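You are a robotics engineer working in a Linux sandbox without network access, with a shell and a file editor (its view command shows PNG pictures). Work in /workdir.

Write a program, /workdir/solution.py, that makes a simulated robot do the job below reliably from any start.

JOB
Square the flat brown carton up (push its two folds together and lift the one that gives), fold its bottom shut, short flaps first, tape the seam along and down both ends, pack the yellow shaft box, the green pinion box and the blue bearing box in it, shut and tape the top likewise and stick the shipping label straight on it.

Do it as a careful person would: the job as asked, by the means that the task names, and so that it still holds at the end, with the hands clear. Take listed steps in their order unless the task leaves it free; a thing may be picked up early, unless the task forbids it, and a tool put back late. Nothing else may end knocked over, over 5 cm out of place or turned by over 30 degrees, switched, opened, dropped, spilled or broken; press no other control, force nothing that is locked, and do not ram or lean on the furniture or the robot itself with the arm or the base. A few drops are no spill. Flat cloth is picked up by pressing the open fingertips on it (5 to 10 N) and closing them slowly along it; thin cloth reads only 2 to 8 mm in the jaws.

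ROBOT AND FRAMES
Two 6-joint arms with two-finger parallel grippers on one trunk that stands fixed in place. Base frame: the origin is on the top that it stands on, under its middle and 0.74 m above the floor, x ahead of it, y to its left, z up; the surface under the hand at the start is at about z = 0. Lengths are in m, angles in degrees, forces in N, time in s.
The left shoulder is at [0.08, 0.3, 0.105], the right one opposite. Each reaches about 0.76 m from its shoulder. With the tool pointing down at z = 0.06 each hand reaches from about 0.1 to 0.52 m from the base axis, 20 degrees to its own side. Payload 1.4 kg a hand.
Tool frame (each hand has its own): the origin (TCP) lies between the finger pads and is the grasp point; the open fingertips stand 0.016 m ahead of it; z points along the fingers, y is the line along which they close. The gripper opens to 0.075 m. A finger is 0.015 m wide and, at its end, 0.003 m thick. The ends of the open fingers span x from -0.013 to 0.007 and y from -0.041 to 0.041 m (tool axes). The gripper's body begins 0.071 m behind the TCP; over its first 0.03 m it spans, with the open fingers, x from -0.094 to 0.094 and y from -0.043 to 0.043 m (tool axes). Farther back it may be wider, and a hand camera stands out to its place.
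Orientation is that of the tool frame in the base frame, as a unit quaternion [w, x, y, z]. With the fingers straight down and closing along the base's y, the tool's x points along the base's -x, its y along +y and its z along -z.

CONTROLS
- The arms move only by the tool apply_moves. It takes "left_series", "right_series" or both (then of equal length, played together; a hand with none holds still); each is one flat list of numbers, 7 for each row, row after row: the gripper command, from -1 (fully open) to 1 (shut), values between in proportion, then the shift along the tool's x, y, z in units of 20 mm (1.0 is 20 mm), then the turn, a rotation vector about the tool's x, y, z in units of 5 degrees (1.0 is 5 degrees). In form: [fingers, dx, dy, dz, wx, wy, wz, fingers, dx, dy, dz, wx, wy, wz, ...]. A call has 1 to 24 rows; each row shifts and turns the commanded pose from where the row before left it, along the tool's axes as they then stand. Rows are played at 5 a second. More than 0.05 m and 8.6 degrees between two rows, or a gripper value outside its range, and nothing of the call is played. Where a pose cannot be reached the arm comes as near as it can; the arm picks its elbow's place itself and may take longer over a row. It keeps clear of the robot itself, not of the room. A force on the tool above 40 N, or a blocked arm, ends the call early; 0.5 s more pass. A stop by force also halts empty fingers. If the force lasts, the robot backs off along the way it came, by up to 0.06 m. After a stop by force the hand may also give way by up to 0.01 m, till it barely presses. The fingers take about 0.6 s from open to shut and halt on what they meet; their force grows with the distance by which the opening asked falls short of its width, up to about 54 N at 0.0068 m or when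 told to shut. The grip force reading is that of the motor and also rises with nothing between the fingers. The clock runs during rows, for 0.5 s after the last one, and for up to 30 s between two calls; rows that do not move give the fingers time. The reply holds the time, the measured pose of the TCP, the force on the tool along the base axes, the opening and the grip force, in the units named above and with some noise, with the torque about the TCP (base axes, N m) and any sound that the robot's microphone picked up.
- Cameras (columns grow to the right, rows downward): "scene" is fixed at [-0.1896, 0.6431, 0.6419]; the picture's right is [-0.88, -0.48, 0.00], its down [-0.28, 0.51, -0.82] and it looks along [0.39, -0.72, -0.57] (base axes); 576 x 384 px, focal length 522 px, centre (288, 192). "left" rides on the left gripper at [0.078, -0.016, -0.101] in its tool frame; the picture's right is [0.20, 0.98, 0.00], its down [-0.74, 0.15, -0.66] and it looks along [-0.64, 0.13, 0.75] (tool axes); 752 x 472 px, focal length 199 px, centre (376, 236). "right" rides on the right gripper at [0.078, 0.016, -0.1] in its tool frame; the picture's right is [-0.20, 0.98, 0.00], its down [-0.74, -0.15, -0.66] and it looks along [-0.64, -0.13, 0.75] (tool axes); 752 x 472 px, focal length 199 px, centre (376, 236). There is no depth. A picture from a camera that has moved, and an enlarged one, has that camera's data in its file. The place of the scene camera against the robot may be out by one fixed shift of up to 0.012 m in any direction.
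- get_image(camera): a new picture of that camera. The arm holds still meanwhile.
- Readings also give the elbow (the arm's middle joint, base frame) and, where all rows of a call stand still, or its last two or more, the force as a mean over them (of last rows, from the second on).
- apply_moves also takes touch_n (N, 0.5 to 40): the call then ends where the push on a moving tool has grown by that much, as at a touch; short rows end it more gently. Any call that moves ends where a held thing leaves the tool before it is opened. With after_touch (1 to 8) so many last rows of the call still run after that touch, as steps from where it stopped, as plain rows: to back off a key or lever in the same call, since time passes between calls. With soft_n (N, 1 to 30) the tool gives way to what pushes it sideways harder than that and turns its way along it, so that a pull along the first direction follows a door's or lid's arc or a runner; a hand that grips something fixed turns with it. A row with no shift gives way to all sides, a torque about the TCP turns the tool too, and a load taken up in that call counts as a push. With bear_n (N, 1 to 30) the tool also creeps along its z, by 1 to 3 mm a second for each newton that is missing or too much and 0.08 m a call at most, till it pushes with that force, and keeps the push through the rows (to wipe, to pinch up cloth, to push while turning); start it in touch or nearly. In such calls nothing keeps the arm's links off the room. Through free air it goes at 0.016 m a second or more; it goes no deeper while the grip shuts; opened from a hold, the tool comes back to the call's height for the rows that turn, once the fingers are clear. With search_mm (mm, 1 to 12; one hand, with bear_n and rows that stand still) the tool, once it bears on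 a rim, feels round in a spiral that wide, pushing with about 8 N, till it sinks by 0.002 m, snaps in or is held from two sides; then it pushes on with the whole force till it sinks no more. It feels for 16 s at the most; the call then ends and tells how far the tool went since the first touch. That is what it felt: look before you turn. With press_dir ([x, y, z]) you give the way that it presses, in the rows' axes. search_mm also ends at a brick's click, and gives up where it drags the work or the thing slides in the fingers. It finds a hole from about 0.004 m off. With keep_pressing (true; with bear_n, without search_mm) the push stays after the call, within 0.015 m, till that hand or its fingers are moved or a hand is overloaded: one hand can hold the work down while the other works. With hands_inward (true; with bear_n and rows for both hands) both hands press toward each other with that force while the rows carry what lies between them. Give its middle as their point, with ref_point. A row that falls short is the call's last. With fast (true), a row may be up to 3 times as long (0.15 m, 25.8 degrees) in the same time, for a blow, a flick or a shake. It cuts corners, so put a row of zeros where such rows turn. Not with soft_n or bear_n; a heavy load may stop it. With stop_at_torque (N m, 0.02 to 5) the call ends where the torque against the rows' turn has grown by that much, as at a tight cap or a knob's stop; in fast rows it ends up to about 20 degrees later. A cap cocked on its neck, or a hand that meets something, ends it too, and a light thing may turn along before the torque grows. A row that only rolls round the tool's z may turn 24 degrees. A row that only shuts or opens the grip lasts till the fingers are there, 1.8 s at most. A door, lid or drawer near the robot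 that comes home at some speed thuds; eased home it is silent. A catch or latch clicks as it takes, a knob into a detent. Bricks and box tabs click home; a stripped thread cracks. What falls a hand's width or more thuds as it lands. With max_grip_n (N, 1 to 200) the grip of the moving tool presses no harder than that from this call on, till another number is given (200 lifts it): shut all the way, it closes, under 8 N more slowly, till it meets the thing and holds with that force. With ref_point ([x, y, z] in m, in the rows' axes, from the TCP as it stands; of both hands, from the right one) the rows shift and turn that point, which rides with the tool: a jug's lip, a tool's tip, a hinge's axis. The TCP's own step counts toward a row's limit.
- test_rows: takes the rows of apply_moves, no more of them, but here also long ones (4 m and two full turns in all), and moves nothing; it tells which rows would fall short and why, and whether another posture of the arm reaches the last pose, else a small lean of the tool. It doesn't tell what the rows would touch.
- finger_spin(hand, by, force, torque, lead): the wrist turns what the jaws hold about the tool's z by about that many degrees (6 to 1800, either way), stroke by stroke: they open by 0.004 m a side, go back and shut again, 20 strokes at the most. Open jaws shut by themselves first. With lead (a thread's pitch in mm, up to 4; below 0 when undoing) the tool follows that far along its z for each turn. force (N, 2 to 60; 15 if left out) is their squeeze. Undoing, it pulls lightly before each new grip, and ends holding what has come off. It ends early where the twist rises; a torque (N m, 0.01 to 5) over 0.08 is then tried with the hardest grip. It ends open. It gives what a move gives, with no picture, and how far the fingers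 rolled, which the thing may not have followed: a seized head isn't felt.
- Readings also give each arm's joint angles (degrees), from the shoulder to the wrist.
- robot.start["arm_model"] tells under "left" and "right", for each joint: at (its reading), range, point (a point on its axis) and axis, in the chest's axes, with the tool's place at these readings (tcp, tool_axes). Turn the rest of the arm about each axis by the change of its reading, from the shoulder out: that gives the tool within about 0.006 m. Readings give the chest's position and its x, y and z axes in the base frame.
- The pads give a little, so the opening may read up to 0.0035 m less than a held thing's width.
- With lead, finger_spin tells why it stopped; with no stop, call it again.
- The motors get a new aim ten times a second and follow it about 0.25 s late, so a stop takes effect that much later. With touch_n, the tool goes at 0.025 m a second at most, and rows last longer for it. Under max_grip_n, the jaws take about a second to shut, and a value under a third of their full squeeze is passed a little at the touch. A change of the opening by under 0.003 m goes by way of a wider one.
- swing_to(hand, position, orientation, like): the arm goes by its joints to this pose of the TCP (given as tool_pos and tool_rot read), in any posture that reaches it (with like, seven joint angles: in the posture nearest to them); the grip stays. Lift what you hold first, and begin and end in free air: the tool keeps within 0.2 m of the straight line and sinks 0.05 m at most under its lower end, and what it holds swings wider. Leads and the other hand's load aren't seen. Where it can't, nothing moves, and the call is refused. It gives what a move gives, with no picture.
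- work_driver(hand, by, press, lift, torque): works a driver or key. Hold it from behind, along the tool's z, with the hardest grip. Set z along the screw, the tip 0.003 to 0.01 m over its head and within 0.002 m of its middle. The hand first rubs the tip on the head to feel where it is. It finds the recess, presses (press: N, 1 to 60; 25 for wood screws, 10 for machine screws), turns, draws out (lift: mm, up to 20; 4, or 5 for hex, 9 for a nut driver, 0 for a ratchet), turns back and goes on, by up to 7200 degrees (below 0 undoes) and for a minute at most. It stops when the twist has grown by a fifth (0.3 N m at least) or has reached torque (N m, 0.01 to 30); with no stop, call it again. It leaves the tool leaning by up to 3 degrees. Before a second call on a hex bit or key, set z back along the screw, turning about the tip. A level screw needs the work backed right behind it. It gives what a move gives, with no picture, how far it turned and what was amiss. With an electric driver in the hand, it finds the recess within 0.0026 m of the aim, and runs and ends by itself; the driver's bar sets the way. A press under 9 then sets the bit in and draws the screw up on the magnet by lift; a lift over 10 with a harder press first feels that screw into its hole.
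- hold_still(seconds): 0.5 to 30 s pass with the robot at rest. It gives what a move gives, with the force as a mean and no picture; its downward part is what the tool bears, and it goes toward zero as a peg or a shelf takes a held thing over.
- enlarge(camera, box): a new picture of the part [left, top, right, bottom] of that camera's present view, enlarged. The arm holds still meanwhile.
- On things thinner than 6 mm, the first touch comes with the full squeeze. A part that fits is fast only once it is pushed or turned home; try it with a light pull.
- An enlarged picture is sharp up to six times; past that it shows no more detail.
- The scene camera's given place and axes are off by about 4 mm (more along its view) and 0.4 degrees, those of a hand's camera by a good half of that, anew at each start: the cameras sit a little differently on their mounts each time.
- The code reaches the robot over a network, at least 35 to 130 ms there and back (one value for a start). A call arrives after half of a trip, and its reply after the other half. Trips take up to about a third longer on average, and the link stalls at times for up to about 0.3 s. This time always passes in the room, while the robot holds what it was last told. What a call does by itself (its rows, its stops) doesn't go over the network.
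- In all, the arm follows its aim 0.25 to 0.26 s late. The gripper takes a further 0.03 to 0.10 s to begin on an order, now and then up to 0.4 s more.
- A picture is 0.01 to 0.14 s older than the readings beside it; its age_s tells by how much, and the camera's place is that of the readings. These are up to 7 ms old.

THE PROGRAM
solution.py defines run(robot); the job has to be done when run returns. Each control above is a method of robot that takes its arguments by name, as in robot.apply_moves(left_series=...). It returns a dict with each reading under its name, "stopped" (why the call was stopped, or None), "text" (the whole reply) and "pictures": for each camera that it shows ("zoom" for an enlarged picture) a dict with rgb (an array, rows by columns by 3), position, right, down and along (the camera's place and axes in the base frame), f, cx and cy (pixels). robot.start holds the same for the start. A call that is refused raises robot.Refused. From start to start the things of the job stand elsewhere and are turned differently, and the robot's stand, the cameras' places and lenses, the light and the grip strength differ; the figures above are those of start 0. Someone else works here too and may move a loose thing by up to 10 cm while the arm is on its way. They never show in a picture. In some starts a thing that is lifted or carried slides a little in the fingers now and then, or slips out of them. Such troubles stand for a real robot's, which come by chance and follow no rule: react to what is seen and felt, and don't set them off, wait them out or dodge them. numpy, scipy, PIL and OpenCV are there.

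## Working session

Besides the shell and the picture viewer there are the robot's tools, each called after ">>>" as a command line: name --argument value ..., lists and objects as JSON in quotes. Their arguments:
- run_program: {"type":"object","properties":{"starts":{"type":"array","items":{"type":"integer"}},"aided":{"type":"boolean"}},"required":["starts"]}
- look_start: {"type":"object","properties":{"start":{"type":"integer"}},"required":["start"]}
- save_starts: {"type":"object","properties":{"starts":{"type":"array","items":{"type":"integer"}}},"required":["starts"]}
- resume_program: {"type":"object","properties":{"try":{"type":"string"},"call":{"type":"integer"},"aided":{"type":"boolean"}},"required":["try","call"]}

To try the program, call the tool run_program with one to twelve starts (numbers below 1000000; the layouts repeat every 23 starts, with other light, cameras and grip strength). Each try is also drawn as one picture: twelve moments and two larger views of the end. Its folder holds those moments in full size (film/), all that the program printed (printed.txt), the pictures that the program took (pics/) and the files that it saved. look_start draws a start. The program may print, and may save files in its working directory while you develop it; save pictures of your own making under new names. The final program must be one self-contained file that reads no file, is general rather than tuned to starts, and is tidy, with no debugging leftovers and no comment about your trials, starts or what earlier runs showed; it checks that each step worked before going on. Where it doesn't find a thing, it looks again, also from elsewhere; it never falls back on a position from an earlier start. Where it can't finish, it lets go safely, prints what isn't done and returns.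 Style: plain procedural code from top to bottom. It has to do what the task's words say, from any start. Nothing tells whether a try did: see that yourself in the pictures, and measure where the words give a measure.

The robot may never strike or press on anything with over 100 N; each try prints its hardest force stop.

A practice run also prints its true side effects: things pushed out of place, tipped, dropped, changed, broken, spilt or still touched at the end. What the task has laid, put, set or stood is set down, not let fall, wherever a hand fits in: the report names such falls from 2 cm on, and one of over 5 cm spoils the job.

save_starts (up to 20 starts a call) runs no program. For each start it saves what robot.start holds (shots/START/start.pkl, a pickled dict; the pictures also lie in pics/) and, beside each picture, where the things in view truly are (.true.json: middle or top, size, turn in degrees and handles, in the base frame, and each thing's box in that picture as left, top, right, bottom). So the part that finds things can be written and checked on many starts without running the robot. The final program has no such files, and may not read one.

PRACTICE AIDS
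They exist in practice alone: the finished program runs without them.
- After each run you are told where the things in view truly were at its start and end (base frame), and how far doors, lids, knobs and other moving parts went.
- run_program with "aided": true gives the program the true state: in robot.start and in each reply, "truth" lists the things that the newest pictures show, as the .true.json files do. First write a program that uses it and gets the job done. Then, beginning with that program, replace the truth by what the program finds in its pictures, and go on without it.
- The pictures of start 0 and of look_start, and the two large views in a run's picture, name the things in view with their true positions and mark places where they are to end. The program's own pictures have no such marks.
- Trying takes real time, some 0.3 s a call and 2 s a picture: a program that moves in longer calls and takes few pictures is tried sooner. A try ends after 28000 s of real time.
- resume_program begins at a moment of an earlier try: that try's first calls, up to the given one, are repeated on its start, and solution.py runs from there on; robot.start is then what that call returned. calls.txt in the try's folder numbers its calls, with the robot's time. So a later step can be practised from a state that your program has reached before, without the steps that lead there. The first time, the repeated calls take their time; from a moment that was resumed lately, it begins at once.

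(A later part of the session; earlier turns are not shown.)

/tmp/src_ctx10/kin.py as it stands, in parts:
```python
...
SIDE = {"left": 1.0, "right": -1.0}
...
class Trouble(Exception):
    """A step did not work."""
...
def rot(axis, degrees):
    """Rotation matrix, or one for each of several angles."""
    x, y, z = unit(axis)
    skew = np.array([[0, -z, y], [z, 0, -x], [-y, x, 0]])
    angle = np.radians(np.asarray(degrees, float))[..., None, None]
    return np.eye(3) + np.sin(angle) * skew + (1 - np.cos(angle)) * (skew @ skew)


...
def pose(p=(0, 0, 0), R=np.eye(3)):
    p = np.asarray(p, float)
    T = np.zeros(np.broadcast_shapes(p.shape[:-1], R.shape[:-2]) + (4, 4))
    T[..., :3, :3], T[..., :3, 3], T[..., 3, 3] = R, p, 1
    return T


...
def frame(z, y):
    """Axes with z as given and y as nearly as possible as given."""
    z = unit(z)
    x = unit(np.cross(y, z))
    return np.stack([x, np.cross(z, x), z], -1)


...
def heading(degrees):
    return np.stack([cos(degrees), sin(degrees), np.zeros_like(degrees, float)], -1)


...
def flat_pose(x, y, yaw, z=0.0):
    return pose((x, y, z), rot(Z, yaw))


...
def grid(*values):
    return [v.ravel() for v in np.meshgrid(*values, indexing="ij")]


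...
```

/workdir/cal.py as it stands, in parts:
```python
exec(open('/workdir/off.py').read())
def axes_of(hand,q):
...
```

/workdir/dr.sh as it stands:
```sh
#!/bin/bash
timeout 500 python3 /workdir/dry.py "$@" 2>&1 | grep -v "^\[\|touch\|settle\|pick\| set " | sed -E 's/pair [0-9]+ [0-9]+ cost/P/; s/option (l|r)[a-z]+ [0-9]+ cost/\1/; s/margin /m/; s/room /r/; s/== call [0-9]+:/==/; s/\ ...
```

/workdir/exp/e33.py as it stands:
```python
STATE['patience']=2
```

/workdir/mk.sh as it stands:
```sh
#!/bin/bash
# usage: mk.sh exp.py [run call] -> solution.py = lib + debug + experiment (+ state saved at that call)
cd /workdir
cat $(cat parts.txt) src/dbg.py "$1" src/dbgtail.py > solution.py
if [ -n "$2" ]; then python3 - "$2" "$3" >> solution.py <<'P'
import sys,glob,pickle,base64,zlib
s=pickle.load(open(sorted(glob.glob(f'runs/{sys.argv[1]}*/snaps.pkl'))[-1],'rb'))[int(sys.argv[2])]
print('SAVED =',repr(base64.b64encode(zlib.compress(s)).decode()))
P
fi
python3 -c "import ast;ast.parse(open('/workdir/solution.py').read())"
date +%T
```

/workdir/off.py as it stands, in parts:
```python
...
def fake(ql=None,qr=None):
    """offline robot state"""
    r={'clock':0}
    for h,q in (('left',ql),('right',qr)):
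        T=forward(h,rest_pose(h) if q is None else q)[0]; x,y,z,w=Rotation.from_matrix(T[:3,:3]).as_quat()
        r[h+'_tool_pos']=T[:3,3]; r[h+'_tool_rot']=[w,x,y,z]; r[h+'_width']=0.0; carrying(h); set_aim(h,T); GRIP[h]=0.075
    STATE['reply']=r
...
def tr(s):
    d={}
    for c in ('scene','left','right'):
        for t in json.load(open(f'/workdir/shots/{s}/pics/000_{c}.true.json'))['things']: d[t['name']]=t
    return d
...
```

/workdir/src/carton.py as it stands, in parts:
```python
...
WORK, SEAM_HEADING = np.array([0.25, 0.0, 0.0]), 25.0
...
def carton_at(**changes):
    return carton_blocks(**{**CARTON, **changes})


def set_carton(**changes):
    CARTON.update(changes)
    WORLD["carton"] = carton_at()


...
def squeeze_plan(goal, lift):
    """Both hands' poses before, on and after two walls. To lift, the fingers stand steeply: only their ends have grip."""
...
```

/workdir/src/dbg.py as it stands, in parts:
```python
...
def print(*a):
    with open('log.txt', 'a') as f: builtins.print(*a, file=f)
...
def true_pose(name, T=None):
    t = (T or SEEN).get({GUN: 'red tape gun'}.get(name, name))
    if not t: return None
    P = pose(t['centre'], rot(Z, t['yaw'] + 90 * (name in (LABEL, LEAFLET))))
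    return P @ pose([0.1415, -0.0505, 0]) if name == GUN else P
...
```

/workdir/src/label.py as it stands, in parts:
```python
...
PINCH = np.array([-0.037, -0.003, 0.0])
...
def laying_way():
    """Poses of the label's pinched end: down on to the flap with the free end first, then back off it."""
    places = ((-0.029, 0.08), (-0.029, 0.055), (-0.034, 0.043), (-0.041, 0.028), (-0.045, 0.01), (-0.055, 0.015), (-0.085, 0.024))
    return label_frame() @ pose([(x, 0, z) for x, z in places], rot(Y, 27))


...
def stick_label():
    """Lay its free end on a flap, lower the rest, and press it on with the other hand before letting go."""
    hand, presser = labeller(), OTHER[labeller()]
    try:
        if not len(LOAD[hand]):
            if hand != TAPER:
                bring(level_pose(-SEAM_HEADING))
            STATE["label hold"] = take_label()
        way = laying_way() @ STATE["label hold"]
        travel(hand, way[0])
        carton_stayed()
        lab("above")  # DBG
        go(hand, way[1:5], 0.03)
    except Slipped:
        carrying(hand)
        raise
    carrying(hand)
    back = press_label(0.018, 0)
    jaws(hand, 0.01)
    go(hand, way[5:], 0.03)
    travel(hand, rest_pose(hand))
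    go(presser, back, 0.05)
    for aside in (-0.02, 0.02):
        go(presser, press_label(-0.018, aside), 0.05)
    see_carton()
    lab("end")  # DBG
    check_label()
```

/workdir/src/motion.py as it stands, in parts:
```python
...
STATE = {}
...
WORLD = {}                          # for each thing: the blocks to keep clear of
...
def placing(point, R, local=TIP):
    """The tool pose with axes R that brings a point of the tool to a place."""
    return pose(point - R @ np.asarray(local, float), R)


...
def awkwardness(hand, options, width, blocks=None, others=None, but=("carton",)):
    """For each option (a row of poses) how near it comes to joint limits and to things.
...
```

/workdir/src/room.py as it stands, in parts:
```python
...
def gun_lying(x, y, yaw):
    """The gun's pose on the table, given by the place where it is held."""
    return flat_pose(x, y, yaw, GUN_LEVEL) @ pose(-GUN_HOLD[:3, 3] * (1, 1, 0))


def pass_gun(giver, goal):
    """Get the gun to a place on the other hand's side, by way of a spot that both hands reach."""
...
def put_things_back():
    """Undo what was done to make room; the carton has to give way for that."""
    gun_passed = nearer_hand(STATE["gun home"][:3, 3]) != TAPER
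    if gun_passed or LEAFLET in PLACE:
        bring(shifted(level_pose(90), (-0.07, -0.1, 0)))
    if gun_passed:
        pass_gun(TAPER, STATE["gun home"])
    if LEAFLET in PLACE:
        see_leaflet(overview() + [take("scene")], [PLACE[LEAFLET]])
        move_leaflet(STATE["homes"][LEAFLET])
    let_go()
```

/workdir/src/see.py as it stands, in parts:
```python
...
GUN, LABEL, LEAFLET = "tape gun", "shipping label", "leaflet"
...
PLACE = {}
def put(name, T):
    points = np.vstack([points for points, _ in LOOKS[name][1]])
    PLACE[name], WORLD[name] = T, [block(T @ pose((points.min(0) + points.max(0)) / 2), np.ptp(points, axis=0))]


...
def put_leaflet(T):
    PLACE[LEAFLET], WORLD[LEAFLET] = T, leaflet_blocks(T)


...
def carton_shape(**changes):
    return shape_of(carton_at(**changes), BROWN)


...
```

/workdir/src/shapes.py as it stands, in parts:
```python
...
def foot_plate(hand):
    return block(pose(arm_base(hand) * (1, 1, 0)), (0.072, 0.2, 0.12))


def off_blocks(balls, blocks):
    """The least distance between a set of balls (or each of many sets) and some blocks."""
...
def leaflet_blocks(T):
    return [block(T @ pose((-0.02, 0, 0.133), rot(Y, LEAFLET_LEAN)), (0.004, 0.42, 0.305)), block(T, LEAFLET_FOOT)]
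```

```bash
cd /workdir && grep -h "   pinch" runs/06[78]*/log.txt | tr '\n' ' '; cat > /tmp/a.py <<'E'
exec(open('/workdir/off.py').read())
fake()
for s in (0,2,12):
    d=tr(s); WORLD.clear(); put(LABEL,true_pose(LABEL,d)); put_leaflet(flat_pose(0.509,min(-0.15,d['leaflet']['centre'][1]),0))
    set_carton(K=pose(WORK+0.053*Z,rot(Z,-25)),corner=90,bottom=[90]*4,top=[90]*4)
    A=np.arange(-100, 101, 10); S=np.arange(15, 70, 6)
    askew, slope, side = grid(A, S, (1, -1))
    holds = placing(np.zeros(3), frame(heading(askew), np.outer(side, Z)))
    pinches = PLACE[LABEL] @ pose(PINCH, rot(Y, slope)) @ holds
    c=awkwardness('right',np.stack([pinches @ pose(-0.03 * Z), pinches], 1),0.03,but=[LABEL]); m,r=STATE['why']
    print(s)
    for k in np.argsort(c+(slope/50)**4)[:7]:
        best=[]
        for yaw in range(-90,91,15):
            set_carton(K=pose(WORK+0.053*Z,rot(Z,yaw*0.999))); best.append(awkwardness('right', laying_way()[::2] @ holds[k:k+1, None], 0.01, [carton_at()] * 4)[0])
        print('  ',askew[k],slope[k],side[k],c[k].round(2),m[k].round(),round(r.get(k,0),3),np.minimum(best,9).round(1))
E
python3 /tmp/a.py
```

```text
   pinch -25 33 1 0.6    pinch -30 33 1 0.76    pinch -35 33 1 0.89    pinch -30 33 1 0.76    pinch -30 45 1 1.23    pinch -25 39 1 0.8    pinch -30 33 1 0.77    pinch -25 39 1 0.78 0
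   10 39 1 0.4 16.0 0.013 [9.  9.  9.  9.  9.  9.  9.  9.  9.  0.7 0.6 0.4 0.4]
   0 39 1 0.4 24.0 0.01 [9.  9.  9.  9.  9.  9.  9.  9.  9.  0.5 0.5 0.3 0.1]
   -20 39 1 0.43 13.0 0.015 [9.  9.  9.  9.  9.  9.  9.  9.  9.  9.  0.4 0.6 0.4]
   -10 45 1 0.15 23.0 0.023 [9.  9.  9.  9.  9.  9.  9.  9.  9.  9.  0.5 0.5 0.3]
   0 45 1 0.16 24.0 0.021 [9.  9.  9.  9.  9.  9.  9.  9.  9.  0.5 0.5 0.3 0.1]
   -10 39 1 0.47 20.0 0.009 [9.  9.  9.  9.  9.  9.  9.  9.  9.  9.  0.5 0.5 0.3]
   -20 45 1 0.22 16.0 0.029 [9.  9.  9.  9.  9.  9.  9.  9.  9.  9.  0.4 0.6 0.4]
2
   30 27 1 0.25 13.0 0.036 [9.  9.  9.  9.  9.  9.  9.  9.  3.4 3.3 3.  3.  3.4]
   30 33 1 0.15 17.0 0.051 [9.  9.  9.  9.  9.  9.  9.  9.  3.4 3.3 3.  3.  3.4]
   40 33 1 0.17 17.0 0.039 [9.  9.  9.  9.  9.  9.  9.  5.2 5.3 5.  4.7 4.8 9. ]
   40 27 1 0.29 12.0 0.029 [9.  9.  9.  9.  9.  9.  9.  5.2 5.3 5.  4.7 4.8 9. ]
   -30 33 -1 0.22 16.0 0.027 [9.  9.  9.  9.  9.  9.  9.  9.  9.  9.  9.  0.6 1.1]
   50 33 1 0.24 14.0 0.033 [9.  9.  9.  9.  9.  9.  9.  5.7 5.5 5.  5.  5.7 9. ]
   -40 33 -1 0.25 17.0 0.022 [9.  9.  9.  9.  9.  9.  9.  9.  9.  9.  9.  0.4 1. ]
12
   30 27 1 0.17 16.0 0.056 [9.  9.  9.  9.  9.  9.  9.  9.  3.4 3.3 3.  3.  3.4]
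   30 33 1 0.1 21.0 0.062 [9.  9.  9.  9.  9.  9.  9.  9.  3.4 3.3 3.  3.  3.4]
   30 21 1 0.29 11.0 0.05 [9.  9.  9.  9.  9.  9.  9.  9.  3.4 3.3 3.  3.  3.4]
   -40 27 -1 0.24 13.0 0.046 [9.  9.  9.  9.  9.  9.  9.  9.  9.  9.  9.  0.4 1. ]
   40 27 1 0.25 13.0 0.047 [9.  9.  9.  9.  9.  9.  9.  5.2 5.3 5.  4.7 4.8 9. ]
   -40 33 -1 0.15 17.0 0.051 [9.  9.  9.  9.  9.  9.  9.  9.  9.  9.  9.  0.4 1. ]
   40 33 1 0.16 17.0 0.051 [9.  9.  9.  9.  9.  9.  9.  5.2 5.3 5.  4.7 4.8 9. ]
```

```bash
cd /workdir && sed -i 's/bring(level_pose(-SEAM_HEADING))/bring(level_pose(70))/' src/label.py && ./mk.sh exp/e33.py && (./dr.sh 0 > /tmp/o1 & ./dr.sh 2 > /tmp/o2; wait; ./dr.sh 12 > /tmp/o3 & ./dr.sh 7 > /tmp/o4; wait; cat /tmp/o1 /tmp/o2 /tmp/o3 /tmp/o4| sed 's/.*tape the top|//' | cut -c1-700; cut -c1-400 /tmp/o4)
```

```text
07:54:00
 P .73 .69 r0.168| r .51 m12 r0.067| r 1.49 m9 r0.018| pinch -25 39 1 1.0| l .06 m43 r0.027| l .05 m47 r0.027| l .06 m43 r0.027|Traceback (most recent call last):| File "solution.py", line 2441, in run| File "solution.py", line 2285, in run| File "solution.py", line 2267, in attempt| File "solution.py", line 2156, in stick_label| File "/workdir/dry.py", line 65, in check_label| def check_label(): look(STATE["packer"], at(seam_frame(), (0, -.06, .2)), at(seam_frame(), (0, BESIDE_SEAM, 0)))|NameError: name 'BESIDE_SEAM' is not defined||== end|0 clock 774 calls 371 cpu 22|
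 P .73 .69 r0.168| r .13 m23 r0.067| r .98 m16 r0.024| pinch -30 33 -1 .74| l .06 m43 r0.027| l .05 m47 r0.027| l .06 m43 r0.027|Traceback (most recent call last):| File "solution.py", line 2441, in run| File "solution.py", line 2285, in run| File "solution.py", line 2267, in attempt| File "solution.py", line 2156, in stick_label| File "/workdir/dry.py", line 65, in check_label| def check_label(): look(STATE["packer"], at(seam_frame(), (0, -.06, .2)), at(seam_frame(), (0, BESIDE_SEAM, 0)))|NameError: name 'BESIDE_SEAM' is not defined||== end|2 clock 770 calls 369 cpu 23|
 P .73 .69 r0.168| r .08 m33 r0.067| r .95 m14 r0.060| pinch -30 33 -1 .74| l .06 m43 r0.027| l .05 m47 r0.027| l .06 m43 r0.027|Traceback (most recent call last):| File "solution.py", line 2441, in run| File "solution.py", line 2285, in run| File "solution.py", line 2267, in attempt| File "solution.py", line 2156, in stick_label| File "/workdir/dry.py", line 65, in check_label| def check_label(): look(STATE["packer"], at(seam_frame(), (0, -.06, .2)), at(seam_frame(), (0, BESIDE_SEAM, 0)))|NameError: name 'BESIDE_SEAM' is not defined||== end|12 clock 772 calls 370 cpu 20|
 l .25 m29 r0.059| l 1.12 m17 r0.025| pinch -35 33 1 .91| r .07 m34 r0.027| r .08 m32 r0.027| r .06 m37 r0.027|Traceback (most recent call last):| File "solution.py", line 2441, in run| File "solution.py", line 2285, in run| File "solution.py", line 2267, in attempt| File "solution.py", line 2156, in stick_label| File "/workdir/dry.py", line 65, in check_label| def check_label(): look(STATE["packer"], at(seam_frame(), (0, -.06, .2)), at(seam_frame(), (0, BESIDE_SEAM, 0)))|NameError: name 'BESIDE_SEAM' is not defined||== end|7 clock 677 calls 324 cpu 14|
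== calibrated|== find the things|== make room| P -.11 .00 r0.175| track left [231 231 231 217 201 185 171 169 169 169 169 169] [.1 .1 .1 .2 .3 .3 .3 .3 .3 .2 .2 .1]| track left [155 155 169 169 169 169] [.3 .3 .2 .2 .1 .1]|== square the carton up| P .80 .79 r0.248|== stand it bottom up| P .44 .57 r0.030|== flaps| P 1.26 .55 r0.169| P .14 .25 r0.034|== flaps|== fold the bottom shut| r 1.03 m40 r0.0
```

```bash
cd /workdir && sed -i 's/^def check_label().*/def check_label(): h=OTHER[labeller()]; look(h, at(seam_frame(), (0, 0.06*SIDE[h], 0.2)), label_frame()[:3,3])/' dry.py && (./dr.sh 0 > /tmp/o1 & ./dr.sh 2 > /tmp/o2; wait; ./dr.sh 12 > /tmp/o3 & ./dr.sh 7 > /tmp/o4; wait; cat /tmp/o1 /tmp/o2 /tmp/o3 /tmp/o4| sed 's/.*stick the label on|//' | cut -c1-700; cut -c400-900 /tmp/o4)
```

```text
 P .38 1.51 r0.171| hand over [.34 .04] 120 5.54| P .14 .30 r0.367|== put things back|Done.|== end|0 clock 872 calls 416 cpu 24|
 P .38 1.51 r0.171| hand over [.34 .04] 120 5.54| P .14 .83 r0.370|== put things back|Done.|== end|2 clock 868 calls 414 cpu 25|
 P .38 1.51 r0.171| hand over [.34 .04] 120 5.54| P .14 .30 r0.367|== put things back|Done.|== end|12 clock 868 calls 415 cpu 23|
== put things back|Done.|== end|7 clock 685 calls 327 cpu 16|
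003| r .41 m31 r0.027|== tape laid| l .52 m19 r0.020| r .29 m13 r0.043| tape ..........................................................................................|== tape the bottom| P .97 .46 r0.182| P 1.02 .77 r0.182|== stand it upright| r .57 m19 r0.045|== pack the boxes| P 3.45 .34 r0.024| r .17 m32 r0.027|== flaps| P .22 .12 r0.036|== flaps|== fold the top shut| r 1.02 m52 r0.003| r .33 m28 r0.026|== tape laid| l .30 m18 r0.032| r .12 m21 r0.047| tape ...................................
```

```bash
cd /workdir && cat > /tmp/a.py <<'E'
exec(open('/workdir/off.py').read())
fake(); d=tr(0)
def with_gun(h): raise Trouble('')
import io,contextlib
for x,y,yaw in [(0.18,-0.1,90),(0.19,-0.15,90),(0.19,-0.19,90),(0.2,-0.16,60),(0.17,-0.1,120),(0.19,0.15,90),(0.2,0.2,90),(0.2,0.16,120),(0.22,0.18,60),(0.22,0.22,90)]:
    WORLD.clear(); put(LABEL,true_pose(LABEL,d)); put_leaflet(flat_pose(0.509,-0.15,0)); put(GUN,gun_lying(0.48,0.34,-90))
    set_carton(K=pose(WORK+0.053*Z,rot(Z,70)),corner=90,bottom=[90]*4,top=[90]*4)
    K=pose((x,y,0.053),rot(Z,yaw)); o=io.StringIO()
    with contextlib.redirect_stdout(o):
        try: squeeze_plan(K,0)
        except Trouble: pass
        set_carton(K=K)
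        try: pass_gun('left',pose())
        except Trouble: pass
    L=true_pose(LEAFLET,d); L[2,3]=0; pts=np.vstack([p for p,_ in carton_shape()]); pts=np.column_stack([pts,0*pts[:,0]])
    print(x,y,yaw,re.sub(r'\s+',' ',o.getvalue()),round(off_blocks(pts,leaflet_blocks(L)),3),round(off_blocks(pts,[foot_plate(h) for h in SIDE]),3))
E
python3 /tmp/a.py
```

```text
0.18 -0.1 90  pair 1387 1458 cost 0.39 1.44 room 0.175 hand over [0.34 0.04] 120 5.53  0.015 -0.005
0.19 -0.15 90  pair 1388 1458 cost 0.35 1.63 room 0.175 hand over [0.24 0.08] 150 2.19  0.002 0.005
0.19 -0.19 90  pair 1388 2404 cost 0.34 30.61 room 0.242 hand over [0.22 0.08] 160 0.77  -0.001 0.005
0.2 -0.16 60  pair 2895 2407 cost 0.21 29.32 room 0.250 hand over [0.28 0.08] 130 1.43  -0.002 -0.025
0.17 -0.1 120  pair 1468 1458 cost 0.67 1.26 room 0.175 hand over [0.34 0.04] 120 3.17  -0.002 0.035
0.19 0.15 90  pair 2896 1226 cost 0.98 0.47 room 0.236 hand over [ 0.22 -0.08] -170 1.59  0.023 0.005
0.2 0.2 90  pair 2815 1226 cost 0.65 0.47 room 0.236 hand over [ 0.22 -0.08] -170 0.61  0.023 0.015
0.2 0.16 120  pair 2723 1459 cost 28.58 0.68 room 0.220 hand over [ 0.28 -0.08] -130 1.43  0.035 -0.025
0.22 0.18 60  pair 2734 1225 cost 0.64 0.52 room 0.226 hand over [ 0.22 -0.08] -170 0.94  0.055 0.036
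0.22 0.22 90  pair 2734 1226 cost 0.57 0.47 room 0.236 hand over [ 0.22 -0.06] -170 0.56  0.034 0.035
```

```bash
cd /workdir && sed -i 's/bring(shifted(level_pose(90), (-0.07, -0.1, 0)))/bring(shifted(level_pose(75), (-0.03, 0.2, 0)))/' src/room.py && ./mk.sh exp/e33.py && (./dr.sh 0 > /tmp/o1 & ./dr.sh 2 -n > /tmp/o2; wait; cat /tmp/o1 /tmp/o2 | sed 's/.*stick the label on|//' | cut -c1-700)
```

```text
07:56:04
 P .56 .43 r0.240| hand over [ .22 -.06] 170 .63| r .37 m13 r0.036| r .38 m13 r0.036| r .38 m13 r0.036| r .38 m13 r0.036|Could not put things back: the tape gun is not in the fingers.| at put_things_back:2213 pass_gun:2193 with_gun:1993 take_gun:1854|== trouble| r .28 m23 r0.028| r .28 m23 r0.028| r .28 m23 r0.028| r .28 m23 r0.028|Could not let go: the tape gun is not in the fingers.| r .25 m23 r0.041| r .25 m23 r0.041| r .25 m23 r0.041| r .25 m23 r0.041|Could not put things back: the tape gun is not in the fingers.| at put_things_back:2213 pass_gun:2193 with_gun:1993 take_gun:1854|== trouble| r .25 m23 r0.041| r .25 m23 r0.041| r .25 m23 r0.041| r .25 m23 r0.041|Could not let go: the tape 
 P .56 .35 r0.240| P .63 .13 r0.244| P .62 .14 r0.244| hand over [ .22 -.06] 170 .63| r .38 m13 r0.036| r .38 m13 r0.036| r .38 m13 r0.036| r .38 m13 r0.036|Could not put things back: the tape gun is not in the fingers.| at put_things_back:2213 pass_gun:2193 with_gun:1993 take_gun:1854|== trouble| r .28 m23 r0.028| r .28 m23 r0.028| r .28 m23 r0.028| r .28 m23 r0.028|Could not let go: the tape gun is not in the fingers.| r .25 m23 r0.040| r .25 m23 r0.040| r .25 m23 r0.040| r .25 m23 r0.040|Could not put things back: the tape gun is not in the fingers.| at put_things_back:2213 pass_gun:2193 with_gun:1993 take_gun:1854|== trouble| r .25 m23 r0.040| r .25 m23 r0.040| r .25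 m23 r0.040| r .25 m2
```

>>> run_program --starts '[0,2,12,18,9]' --aided true

```text
start 0: the program ran to its end; ended at 820 s after 539 calls; force stops 0; side effects: none; picture: runs/069_start0/film.png
truly, at the start (base frame, m): flat brown carton middle [0.122, -0.063, 0.002], turned -94.0 degrees; yellow shaft box middle [0.245, 0.159, 0.017], turned -124.0 degrees; flat brown carton inside top [0.078, -0.059, 0.089], turned -94.0 degrees; green pinion box middle [0.118, 0.117, 0.015], turned 154.0 degrees; blue bearing box middle [0.033, 0.128, 0.01], turned 166.0 degrees; shipping label middle [0.223, -0.472, 0.075], turned -99.0 degrees; label feeder middle [0.256, -0.477, 0.038], turned -99.0 degrees; red tape gun middle [0.067, -0.528, 0.029], turned 86.0 degrees; flat brown carton right top flap middle [0.196, -0.274, 0.005], turned to -0.0 degrees (shut 90.0, open 0.0); flat brown carton back top flap middle [0.203, -0.239, 0.012], turned to 0.0 degrees (shut 90.0, open 0.0); flat brown carton right wall middle [0.107, -0.267, 0.005], turned to 2.0 degrees (shut 90.0, open 0.0); flat brown carton back wall middle [0.109, -0.232, 0.012], turned to 178.0 degrees (shut 90.0, open 0.0); flat brown carton back bottom flap middle [0.016, -0.225, 0.012], turned to 0.0 degrees (shut 90.0, open 0.0); leaflet middle [0.387, -0.154, 0.133], turned -94.0 degrees; flat brown carton left top flap middle [0.215, -0.035, 0.009], turned to 0.0 degrees (shut 90.0, open 0.0); flat brown carton front top flap middle [0.216, -0.07, 0.002], turned to 0.0 degrees (shut 90.0, open 0.0)
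truly, at the end (base frame, m): flat brown carton middle [0.207, 0.075, 0.137], turned -149.0 degrees; yellow shaft box middle [0.255, 0.382, 0.017], turned -180.0 degrees; green pinion box middle [0.288, 0.308, 0.015], turned 90.0 degrees; blue bearing box middle [0.362, 0.306, 0.01], turned 90.0 degrees; shipping label middle [0.223, -0.472, 0.075], turned -99.0 degrees; flat brown carton front bottom flap middle [0.206, 0.076, 0.23], turned to -1.4 degrees (shut 90.0, open 0.0); flat brown carton back bottom flap middle [0.29, -0.078, 0.23], turned to -1.4 degrees (shut 90.0, open 0.0); flat brown carton back wall middle [0.289, -0.077, 0.137], turned to 92.3 degrees (shut 90.0, open 0.0); flat brown carton right bottom flap middle [0.181, -0.043, 0.188], turned to 83.7 degrees (shut 90.0, open 0.0); flat brown carton left bottom flap middle [0.315, 0.04, 0.184], turned to 89.1 degrees (shut 90.0, open 0.0); flat brown carton right wall middle [0.143, -0.063, 0.137], turned to 87.7 degrees (shut 90.0, open 0.0); flat brown carton left wall middle [0.353, 0.061, 0.137], turned to 87.7 degrees (shut 90.0, open 0.0); flat brown carton front top flap middle [0.207, 0.075, 0.043], turned to -0.3 degrees (shut 90.0, open 0.0); flat brown carton back top flap middle [0.289, -0.077, 0.043], turned to 0.2 degrees (shut 90.0, open 0.0); leaflet middle [0.511, -0.159, 0.133], turned -89.0 degrees; flat brown carton right top flap middle [0.143, -0.063, 0.047], turned to 0.1 degrees (shut 90.0, open 0.0)
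truly, parts that move: flat brown carton right top flap turns from 90 (shut) to 0 (open) degrees: -0 at the start, -0 to 0.1 on the way, 0.1 at the end; flat brown carton back top flap turns from 90 (shut) to 0 (open) degrees: 0 at the start, 0 to 1.6 on the way, 0.2 at the end; flat brown carton right wall turns from 90 (shut) to 0 (open) degrees: 2 at the start, 2 to 98.1 on the way, 87.7 at the end; flat brown carton back wall turns from 90 (shut) to 0 (open) degrees: 178 at the start, 45 to 178 on the way, 92.3 at the end; flat brown carton back bottom flap turns from 90 (shut) to 0 (open) degrees: 0 at the start, -2 to 8.1 on the way, -1.4 at the end; flat brown carton left top flap turns from 90 (shut) to 0 (open) degrees: 0 at the start, -0.2 to 0 on the way, -0.2 at the end; flat brown carton front top flap turns from 90 (shut) to 0 (open) degrees: 0 at the start, -0.9 to 1.8 on the way, -0.3 at the end; flat brown carton left wall turns from 90 (shut) to 0 (open) degrees: 2 at the start, 2 to 135 on the way, 87.7 at the end

start 2: the program ran to its end; ended at 1570 s after 973 calls; force stops 0; side effects: none; picture: runs/069_start2/film.png
truly, at the start (base frame, m): yellow shaft box middle [0.253, 0.248, 0.017], turned -156.0 degrees; flat brown carton inside top [0.114, -0.049, 0.089], turned -111.0 degrees; green pinion box middle [0.158, 0.142, 0.015], turned 144.0 degrees; blue bearing box middle [0.04, 0.132, 0.01], turned -79.0 degrees; shipping label middle [0.323, -0.422, 0.075], turned -115.0 degrees; label feeder middle [0.353, -0.436, 0.038], turned -115.0 degrees; red tape gun middle [0.159, -0.549, 0.029], turned 83.0 degrees; flat brown carton right top flap middle [0.167, -0.288, 0.005], turned to -0.0 degrees (shut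 90.0, open 0.0); flat brown carton back top flap middle [0.183, -0.257, 0.012], turned to 0.0 degrees (shut 90.0, open 0.0); leaflet middle [0.419, -0.103, 0.133], turned -104.0 degrees; flat brown carton right wall middle [0.083, -0.257, 0.005], turned to 2.0 degrees (shut 90.0, open 0.0); flat brown carton back wall middle [0.095, -0.223, 0.012], turned to 178.0 degrees (shut 90.0, open 0.0); flat brown carton front top flap middle [0.243, -0.098, 0.002], turned to 0.0 degrees (shut 90.0, open 0.0); flat brown carton left top flap middle [0.252, -0.064, 0.009], turned to 0.0 degrees (shut 90.0, open 0.0); flat brown carton left wall middle [0.168, -0.032, 0.009], turned to 2.0 degrees (shut 90.0, open 0.0); flat brown carton right bottom flap middle [-0.001, -0.224, 0.005], turned to -0.0 degrees (shut 90.0, open 0.0)
truly, at the end (base frame, m): flat brown carton middle [0.248, -0.038, 0.002], turned -90.0 degrees; yellow shaft box middle [0.255, 0.379, 0.017], turned -179.0 degrees; flat brown carton inside top [0.204, -0.038, 0.089], turned -90.0 degrees; green pinion box middle [0.287, 0.307, 0.015], turned 90.0 degrees; blue bearing box middle [0.36, 0.309, 0.01], turned -89.0 degrees; shipping label middle [0.323, -0.422, 0.075], turned -115.0 degrees; label feeder middle [0.353, -0.436, 0.038], turned -115.0 degrees; leaflet middle [0.511, -0.159, 0.133], turned -88.0 degrees; flat brown carton back wall middle [0.249, -0.208, 0.012], turned to 178.0 degrees (shut 90.0, open 0.0); flat brown carton back top flap middle [0.343, -0.208, 0.012], turned to 0.0 degrees (shut 90.0, open 0.0); flat brown carton right wall middle [0.249, -0.244, 0.005], turned to 2.0 degrees (shut 90.0, open 0.0); flat brown carton right top flap middle [0.339, -0.243, 0.005], turned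 to -0.0 degrees (shut 90.0, open 0.0); red tape gun middle [0.489, 0.303, 0.029], turned -90.0 degrees; flat brown carton back bottom flap middle [0.155, -0.209, 0.012], turned to 0.0 degrees (shut 90.0, open 0.0); flat brown carton right bottom flap middle [0.159, -0.244, 0.005], turned to -0.0 degrees (shut 90.0, open 0.0)
truly, parts that move: flat brown carton right top flap turns from 90 (shut) to 0 (open) degrees: -0 at the start, -0 to -0 on the way, -0 at the end; flat brown carton back top flap turns from 90 (shut) to 0 (open) degrees: 0 at the start, 0 to 0 on the way, 0 at the end; flat brown carton right wall turns from 90 (shut) to 0 (open) degrees: 2 at the start, 2 to 2 on the way, 2 at the end; flat brown carton back wall turns from 90 (shut) to 0 (open) degrees: 178 at the start, 178 to 178 on the way, 178 at the end; flat brown carton front top flap turns from 90 (shut) to 0 (open) degrees: 0 at the start, 0 to 0.1 on the way, 0.1 at the end; flat brown carton left top flap turns from 90 (shut) to 0 (open) degrees: 0 at the start, 0 to 0 on the way, 0 at the end; flat brown carton left wall turns from 90 (shut) to 0 (open) degrees: 2 at the start, 2 to 2 on the way, 2 at the end; flat brown carton right bottom flap turns from 90 (shut) to 0 (open) degrees: -0 at the start, -0 to -0 on the way, -0 at the end

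start 12: the program ran to its end; ended at 916 s after 543 calls; force stops 3, the hardest at 46 N; side effects: spares carton left top is still touched; spares carton right top is still touched; picture: runs/069_start12/film.png
truly, at the start (base frame, m): yellow shaft box middle [0.287, 0.074, 0.017], turned 4.0 degrees; flat brown carton inside top [0.167, -0.148, 0.089], turned -107.0 degrees; green pinion box middle [0.115, 0.106, 0.015], turned -97.0 degrees; blue bearing box middle [0.237, 0.246, 0.01], turned -160.0 degrees; shipping label middle [0.309, -0.507, 0.075], turned -126.0 degrees; flat brown carton back top flap middle [0.251, -0.35, 0.012], turned to 0.0 degrees (shut 90.0, open 0.0); flat brown carton front top flap middle [0.299, -0.188, 0.002], turned to 0.0 degrees (shut 90.0, open 0.0); flat brown carton back wall middle [0.161, -0.324, 0.012], turned to 178.0 degrees (shut 90.0, open 0.0); flat brown carton left top flap middle [0.306, -0.153, 0.009], turned to 0.0 degrees (shut 90.0, open 0.0); leaflet middle [0.478, -0.202, 0.133], turned -87.0 degrees; flat brown carton left wall middle [0.22, -0.127, 0.009], turned to 2.0 degrees (shut 90.0, open 0.0); label feeder middle [0.336, -0.526, 0.038], turned -126.0 degrees; flat brown carton back bottom flap middle [0.071, -0.297, 0.012], turned to 0.0 degrees (shut 90.0, open 0.0); flat brown carton front bottom flap middle [0.12, -0.134, 0.002], turned to 0.0 degrees (shut 90.0, open 0.0); flat brown carton left bottom flap middle [0.133, -0.101, 0.009], turned to 0.0 degrees (shut 90.0, open 0.0); red tape gun middle [0.131, -0.615, 0.029], turned 103.0 degrees
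truly, at the end (base frame, m): flat brown carton middle [0.221, 0.063, 0.052], turned 40.0 degrees; yellow shaft box middle [0.335, -0.012, 0.024], turned 41.0 degrees; green pinion box middle [0.315, 0.079, 0.022], turned -139.0 degrees; shipping label middle [0.309, -0.507, 0.075], turned -126.0 degrees; flat brown carton left top flap middle [0.188, -0.079, 0.142], turned to 1.4 degrees (shut 90.0, open 0.0); flat brown carton right top flap middle [0.372, 0.077, 0.142], turned to 1.4 degrees (shut 90.0, open 0.0); flat brown carton left wall middle [0.187, -0.08, 0.052], turned to 87.7 degrees (shut 90.0, open 0.0); flat brown carton right wall middle [0.373, 0.078, 0.052], turned to 87.7 degrees (shut 90.0, open 0.0); flat brown carton front top flap middle [0.222, 0.063, 0.146], turned to 0.6 degrees (shut 90.0, open 0.0); flat brown carton left bottom flap middle [0.219, -0.051, 0.005], turned to 89.8 degrees (shut 90.0, open 0.0); flat brown carton back top flap middle [0.337, -0.063, 0.146], turned to 4.2 degrees (shut 90.0, open 0.0); flat brown carton back wall middle [0.339, -0.065, 0.052], turned to 92.3 degrees (shut 90.0, open 0.0); red tape gun middle [0.486, 0.278, 0.029], turned -92.0 degrees; leaflet middle [0.513, -0.208, 0.133], turned -92.0 degrees
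truly, parts that move: flat brown carton back top flap turns from 90 (shut) to 0 (open) degrees: 0 at the start, -0.6 to 16.7 on the way, 4.2 at the end; flat brown carton front top flap turns from 90 (shut) to 0 (open) degrees: 0 at the start, -1.3 to 1.1 on the way, 0.6 at the end; flat brown carton back wall turns from 90 (shut) to 0 (open) degrees: 178 at the start, 45 to 178 on the way, 92.3 at the end; flat brown carton left top flap turns from 90 (shut) to 0 (open) degrees: 0 at the start, 0 to 2 on the way, 1.4 at the end; flat brown carton left wall turns from 90 (shut) to 0 (open) degrees: 2 at the start, 2 to 135 on the way, 87.7 at the end; flat brown carton back bottom flap turns from 90 (shut) to 0 (open) degrees: 0 at the start, -1 to 90.3 on the way, 90 at the end; flat brown carton front bottom flap turns from 90 (shut) to 0 (open) degrees: 0 at the start, 0 to 90.3 on the way, 90.1 at the end; flat brown carton left bottom flap turns from 90 (shut) to 0 (open) degrees: 0 at the start, 0 to 154.4 on the way, 89.8 at the end

start 18: the program ran to its end; ended at 802 s after 498 calls; force stops 0; side effects: none; picture: runs/069_start18/film.png
truly, at the start (base frame, m): yellow shaft box middle [0.118, -0.111, 0.017], turned -150.0 degrees; flat brown carton inside top [0.28, 0.205, 0.089], turned 90.0 degrees; green pinion box middle [0.227, 0.028, 0.015], turned 129.0 degrees; blue bearing box middle [0.348, -0.197, 0.01], turned -6.0 degrees; shipping label middle [0.092, 0.6, 0.075], turned 90.0 degrees; flat brown carton back bottom flap middle [0.329, 0.375, 0.012], turned to 0.0 degrees (shut 90.0, open 0.0); flat brown carton front bottom flap middle [0.329, 0.205, 0.002], turned to 0.0 degrees (shut 90.0, open 0.0);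 flat brown carton left bottom flap middle [0.325, 0.17, 0.009], turned to 0.0 degrees (shut 90.0, open 0.0); flat brown carton back wall middle [0.235, 0.375, 0.012], turned to 178.0 degrees (shut 90.0, open 0.0); flat brown carton left wall middle [0.235, 0.17, 0.009], turned to 2.0 degrees (shut 90.0, open 0.0); flat brown carton back top flap middle [0.141, 0.375, 0.012], turned to 0.0 degrees (shut 90.0, open 0.0); flat brown carton front top flap middle [0.141, 0.205, 0.002], turned to 0.0 degrees (shut 90.0, open 0.0); flat brown carton left top flap middle [0.145, 0.17, 0.009], turned to 0.0 degrees (shut 90.0, open 0.0); red tape gun middle [0.28, 0.686, 0.029], turned -82.0 degrees
truly, at the end (base frame, m): flat brown carton middle [0.273, -0.087, 0.052], turned -156.0 degrees; shipping label middle [0.239, -0.047, 0.105], turned -64.0 degrees; flat brown carton front top flap middle [0.255, -0.047, 0.103], turned to 90.0 degrees (shut 90.0, open 0.0); flat brown carton back top flap middle [0.22, 0.033, 0.103], turned to 90.0 degrees (shut 90.0, open 0.0); flat brown carton left top flap middle [0.309, 0.026, 0.099], turned to 89.8 degrees (shut 90.0, open 0.0); flat brown carton back wall middle [0.202, 0.072, 0.052], turned to 89.6 degrees (shut 90.0, open 0.0); flat brown carton right top flap middle [0.166, -0.04, 0.099], turned to 89.8 degrees (shut 90.0, open 0.0); flat brown carton left wall middle [0.349, 0.043, 0.052], turned to 90.4 degrees (shut 90.0, open 0.0)
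truly, parts that move: flat brown carton back bottom flap turns from 90 (shut) to 0 (open) degrees: 0 at the start, -1.5 to 90.3 on the way, 90 at the end; flat brown carton front bottom flap turns from 90 (shut) to 0 (open) degrees: 0 at the start, -1.5 to 90.3 on the way, 90 at the end; flat brown carton left bottom flap turns from 90 (shut) to 0 (open) degrees: 0 at the start, 0 to 148.8 on the way, 89.7 at the end; flat brown carton back wall turns from 90 (shut) to 0 (open) degrees: 178 at the start, 45 to 178 on the way, 89.6 at the end; flat brown carton left wall turns from 90 (shut) to 0 (open) degrees: 2 at the start, 2 to 135 on the way, 90.4 at the end; flat brown carton back top flap turns from 90 (shut) to 0 (open) degrees: 0 at the start, -1.9 to 90.3 on the way, 90 at the end; flat brown carton front top flap turns from 90 (shut) to 0 (open) degrees: 0 at the start, 0 to 90.3 on the way, 90 at the end; flat brown carton left top flap turns from 90 (shut) to 0 (open) degrees: 0 at the start, 0 to 125.1 on the way, 89.8 at the end

start 9: the program ran to its end; ended at 872 s after 535 calls; force stops 1, the hardest at 40 N; side effects: none; picture: runs/069_start9/film.png
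truly, at the start (base frame, m): flat brown carton middle [0.235, 0.205, 0.002], turned 90.0 degrees; yellow shaft box middle [0.38, -0.093, 0.017], turned 98.0 degrees; flat brown carton inside top [0.28, 0.205, 0.089], turned 90.0 degrees; green pinion box middle [0.285, -0.07, 0.015], turned 102.0 degrees; blue bearing box middle [0.175, 0.026, 0.01], turned 40.0 degrees; shipping label middle [0.092, 0.6, 0.075], turned 90.0 degrees; flat brown carton back bottom flap middle [0.329, 0.375, 0.012], turned to 0.0 degrees (shut 90.0, open 0.0); flat brown carton front bottom flap middle [0.329, 0.205, 0.002], turned to 0.0 degrees (shut 90.0, open 0.0); flat brown carton left bottom flap middle [0.325, 0.17, 0.009], turned to 0.0 degrees (shut 90.0, open 0.0); flat brown carton back wall middle [0.235, 0.375, 0.012], turned to 178.0 degrees (shut 90.0, open 0.0); flat brown carton left wall middle [0.235, 0.17, 0.009], turned to 2.0 degrees (shut 90.0, open 0.0); flat brown carton back top flap middle [0.141, 0.375, 0.012], turned to 0.0 degrees (shut 90.0, open 0.0); flat brown carton front top flap middle [0.141, 0.205, 0.002], turned to 0.0 degrees (shut 90.0, open 0.0); flat brown carton left top flap middle [0.145, 0.17, 0.009], turned to 0.0 degrees (shut 90.0, open 0.0); red tape gun middle [0.28, 0.686, 0.029], turned -82.0 degrees
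truly, at the end (base frame, m): flat brown carton middle [0.281, -0.071, 0.052], turned -156.0 degrees; shipping label middle [0.254, -0.031, 0.105], turned -65.0 degrees; flat brown carton left top flap middle [0.318, 0.041, 0.099], turned to 90.0 degrees (shut 90.0, open 0.0); flat brown carton back top flap middle [0.228, 0.048, 0.103], turned to 90.0 degrees (shut 90.0, open 0.0); flat brown carton front top flap middle [0.264, -0.032, 0.103], turned to 90.3 degrees (shut 90.0, open 0.0); flat brown carton back wall middle [0.21, 0.087, 0.052], turned to 89.9 degrees (shut 90.0, open 0.0); flat brown carton left wall middle [0.357, 0.058, 0.052], turned to 90.1 degrees (shut 90.0, open 0.0); flat brown carton right top flap middle [0.174, -0.024, 0.098], turned to 91.4 degrees (shut 90.0, open 0.0)
truly, parts that move: flat brown carton back bottom flap turns from 90 (shut) to 0 (open) degrees: 0 at the start, -0.4 to 90.3 on the way, 90 at the end; flat brown carton front bottom flap turns from 90 (shut) to 0 (open) degrees: 0 at the start, -0.6 to 90.3 on the way, 90 at the end; flat brown carton left bottom flap turns from 90 (shut) to 0 (open) degrees: 0 at the start, 0 to 147.2 on the way, 89.7 at the end; flat brown carton back wall turns from 90 (shut) to 0 (open) degrees: 178 at the start, 45 to 178 on the way, 89.9 at the end; flat brown carton left wall turns from 90 (shut) to 0 (open) degrees: 2 at the start, 2 to 135 on the way, 90.1 at the end; flat brown carton back top flap turns from 90 (shut) to 0 (open) degrees: 0 at the start, -1.5 to 90.3 on the way, 90 at the end; flat brown carton front top flap turns from 90 (shut) to 0 (open) degrees: 0 at the start, -0.4 to 90.3 on the way, 90.3 at the end; flat brown carton left top flap turns from 90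 (shut) to 0 (open) degrees: 0 at the start, 0 to 127.2 on the way, 90 at the end
```

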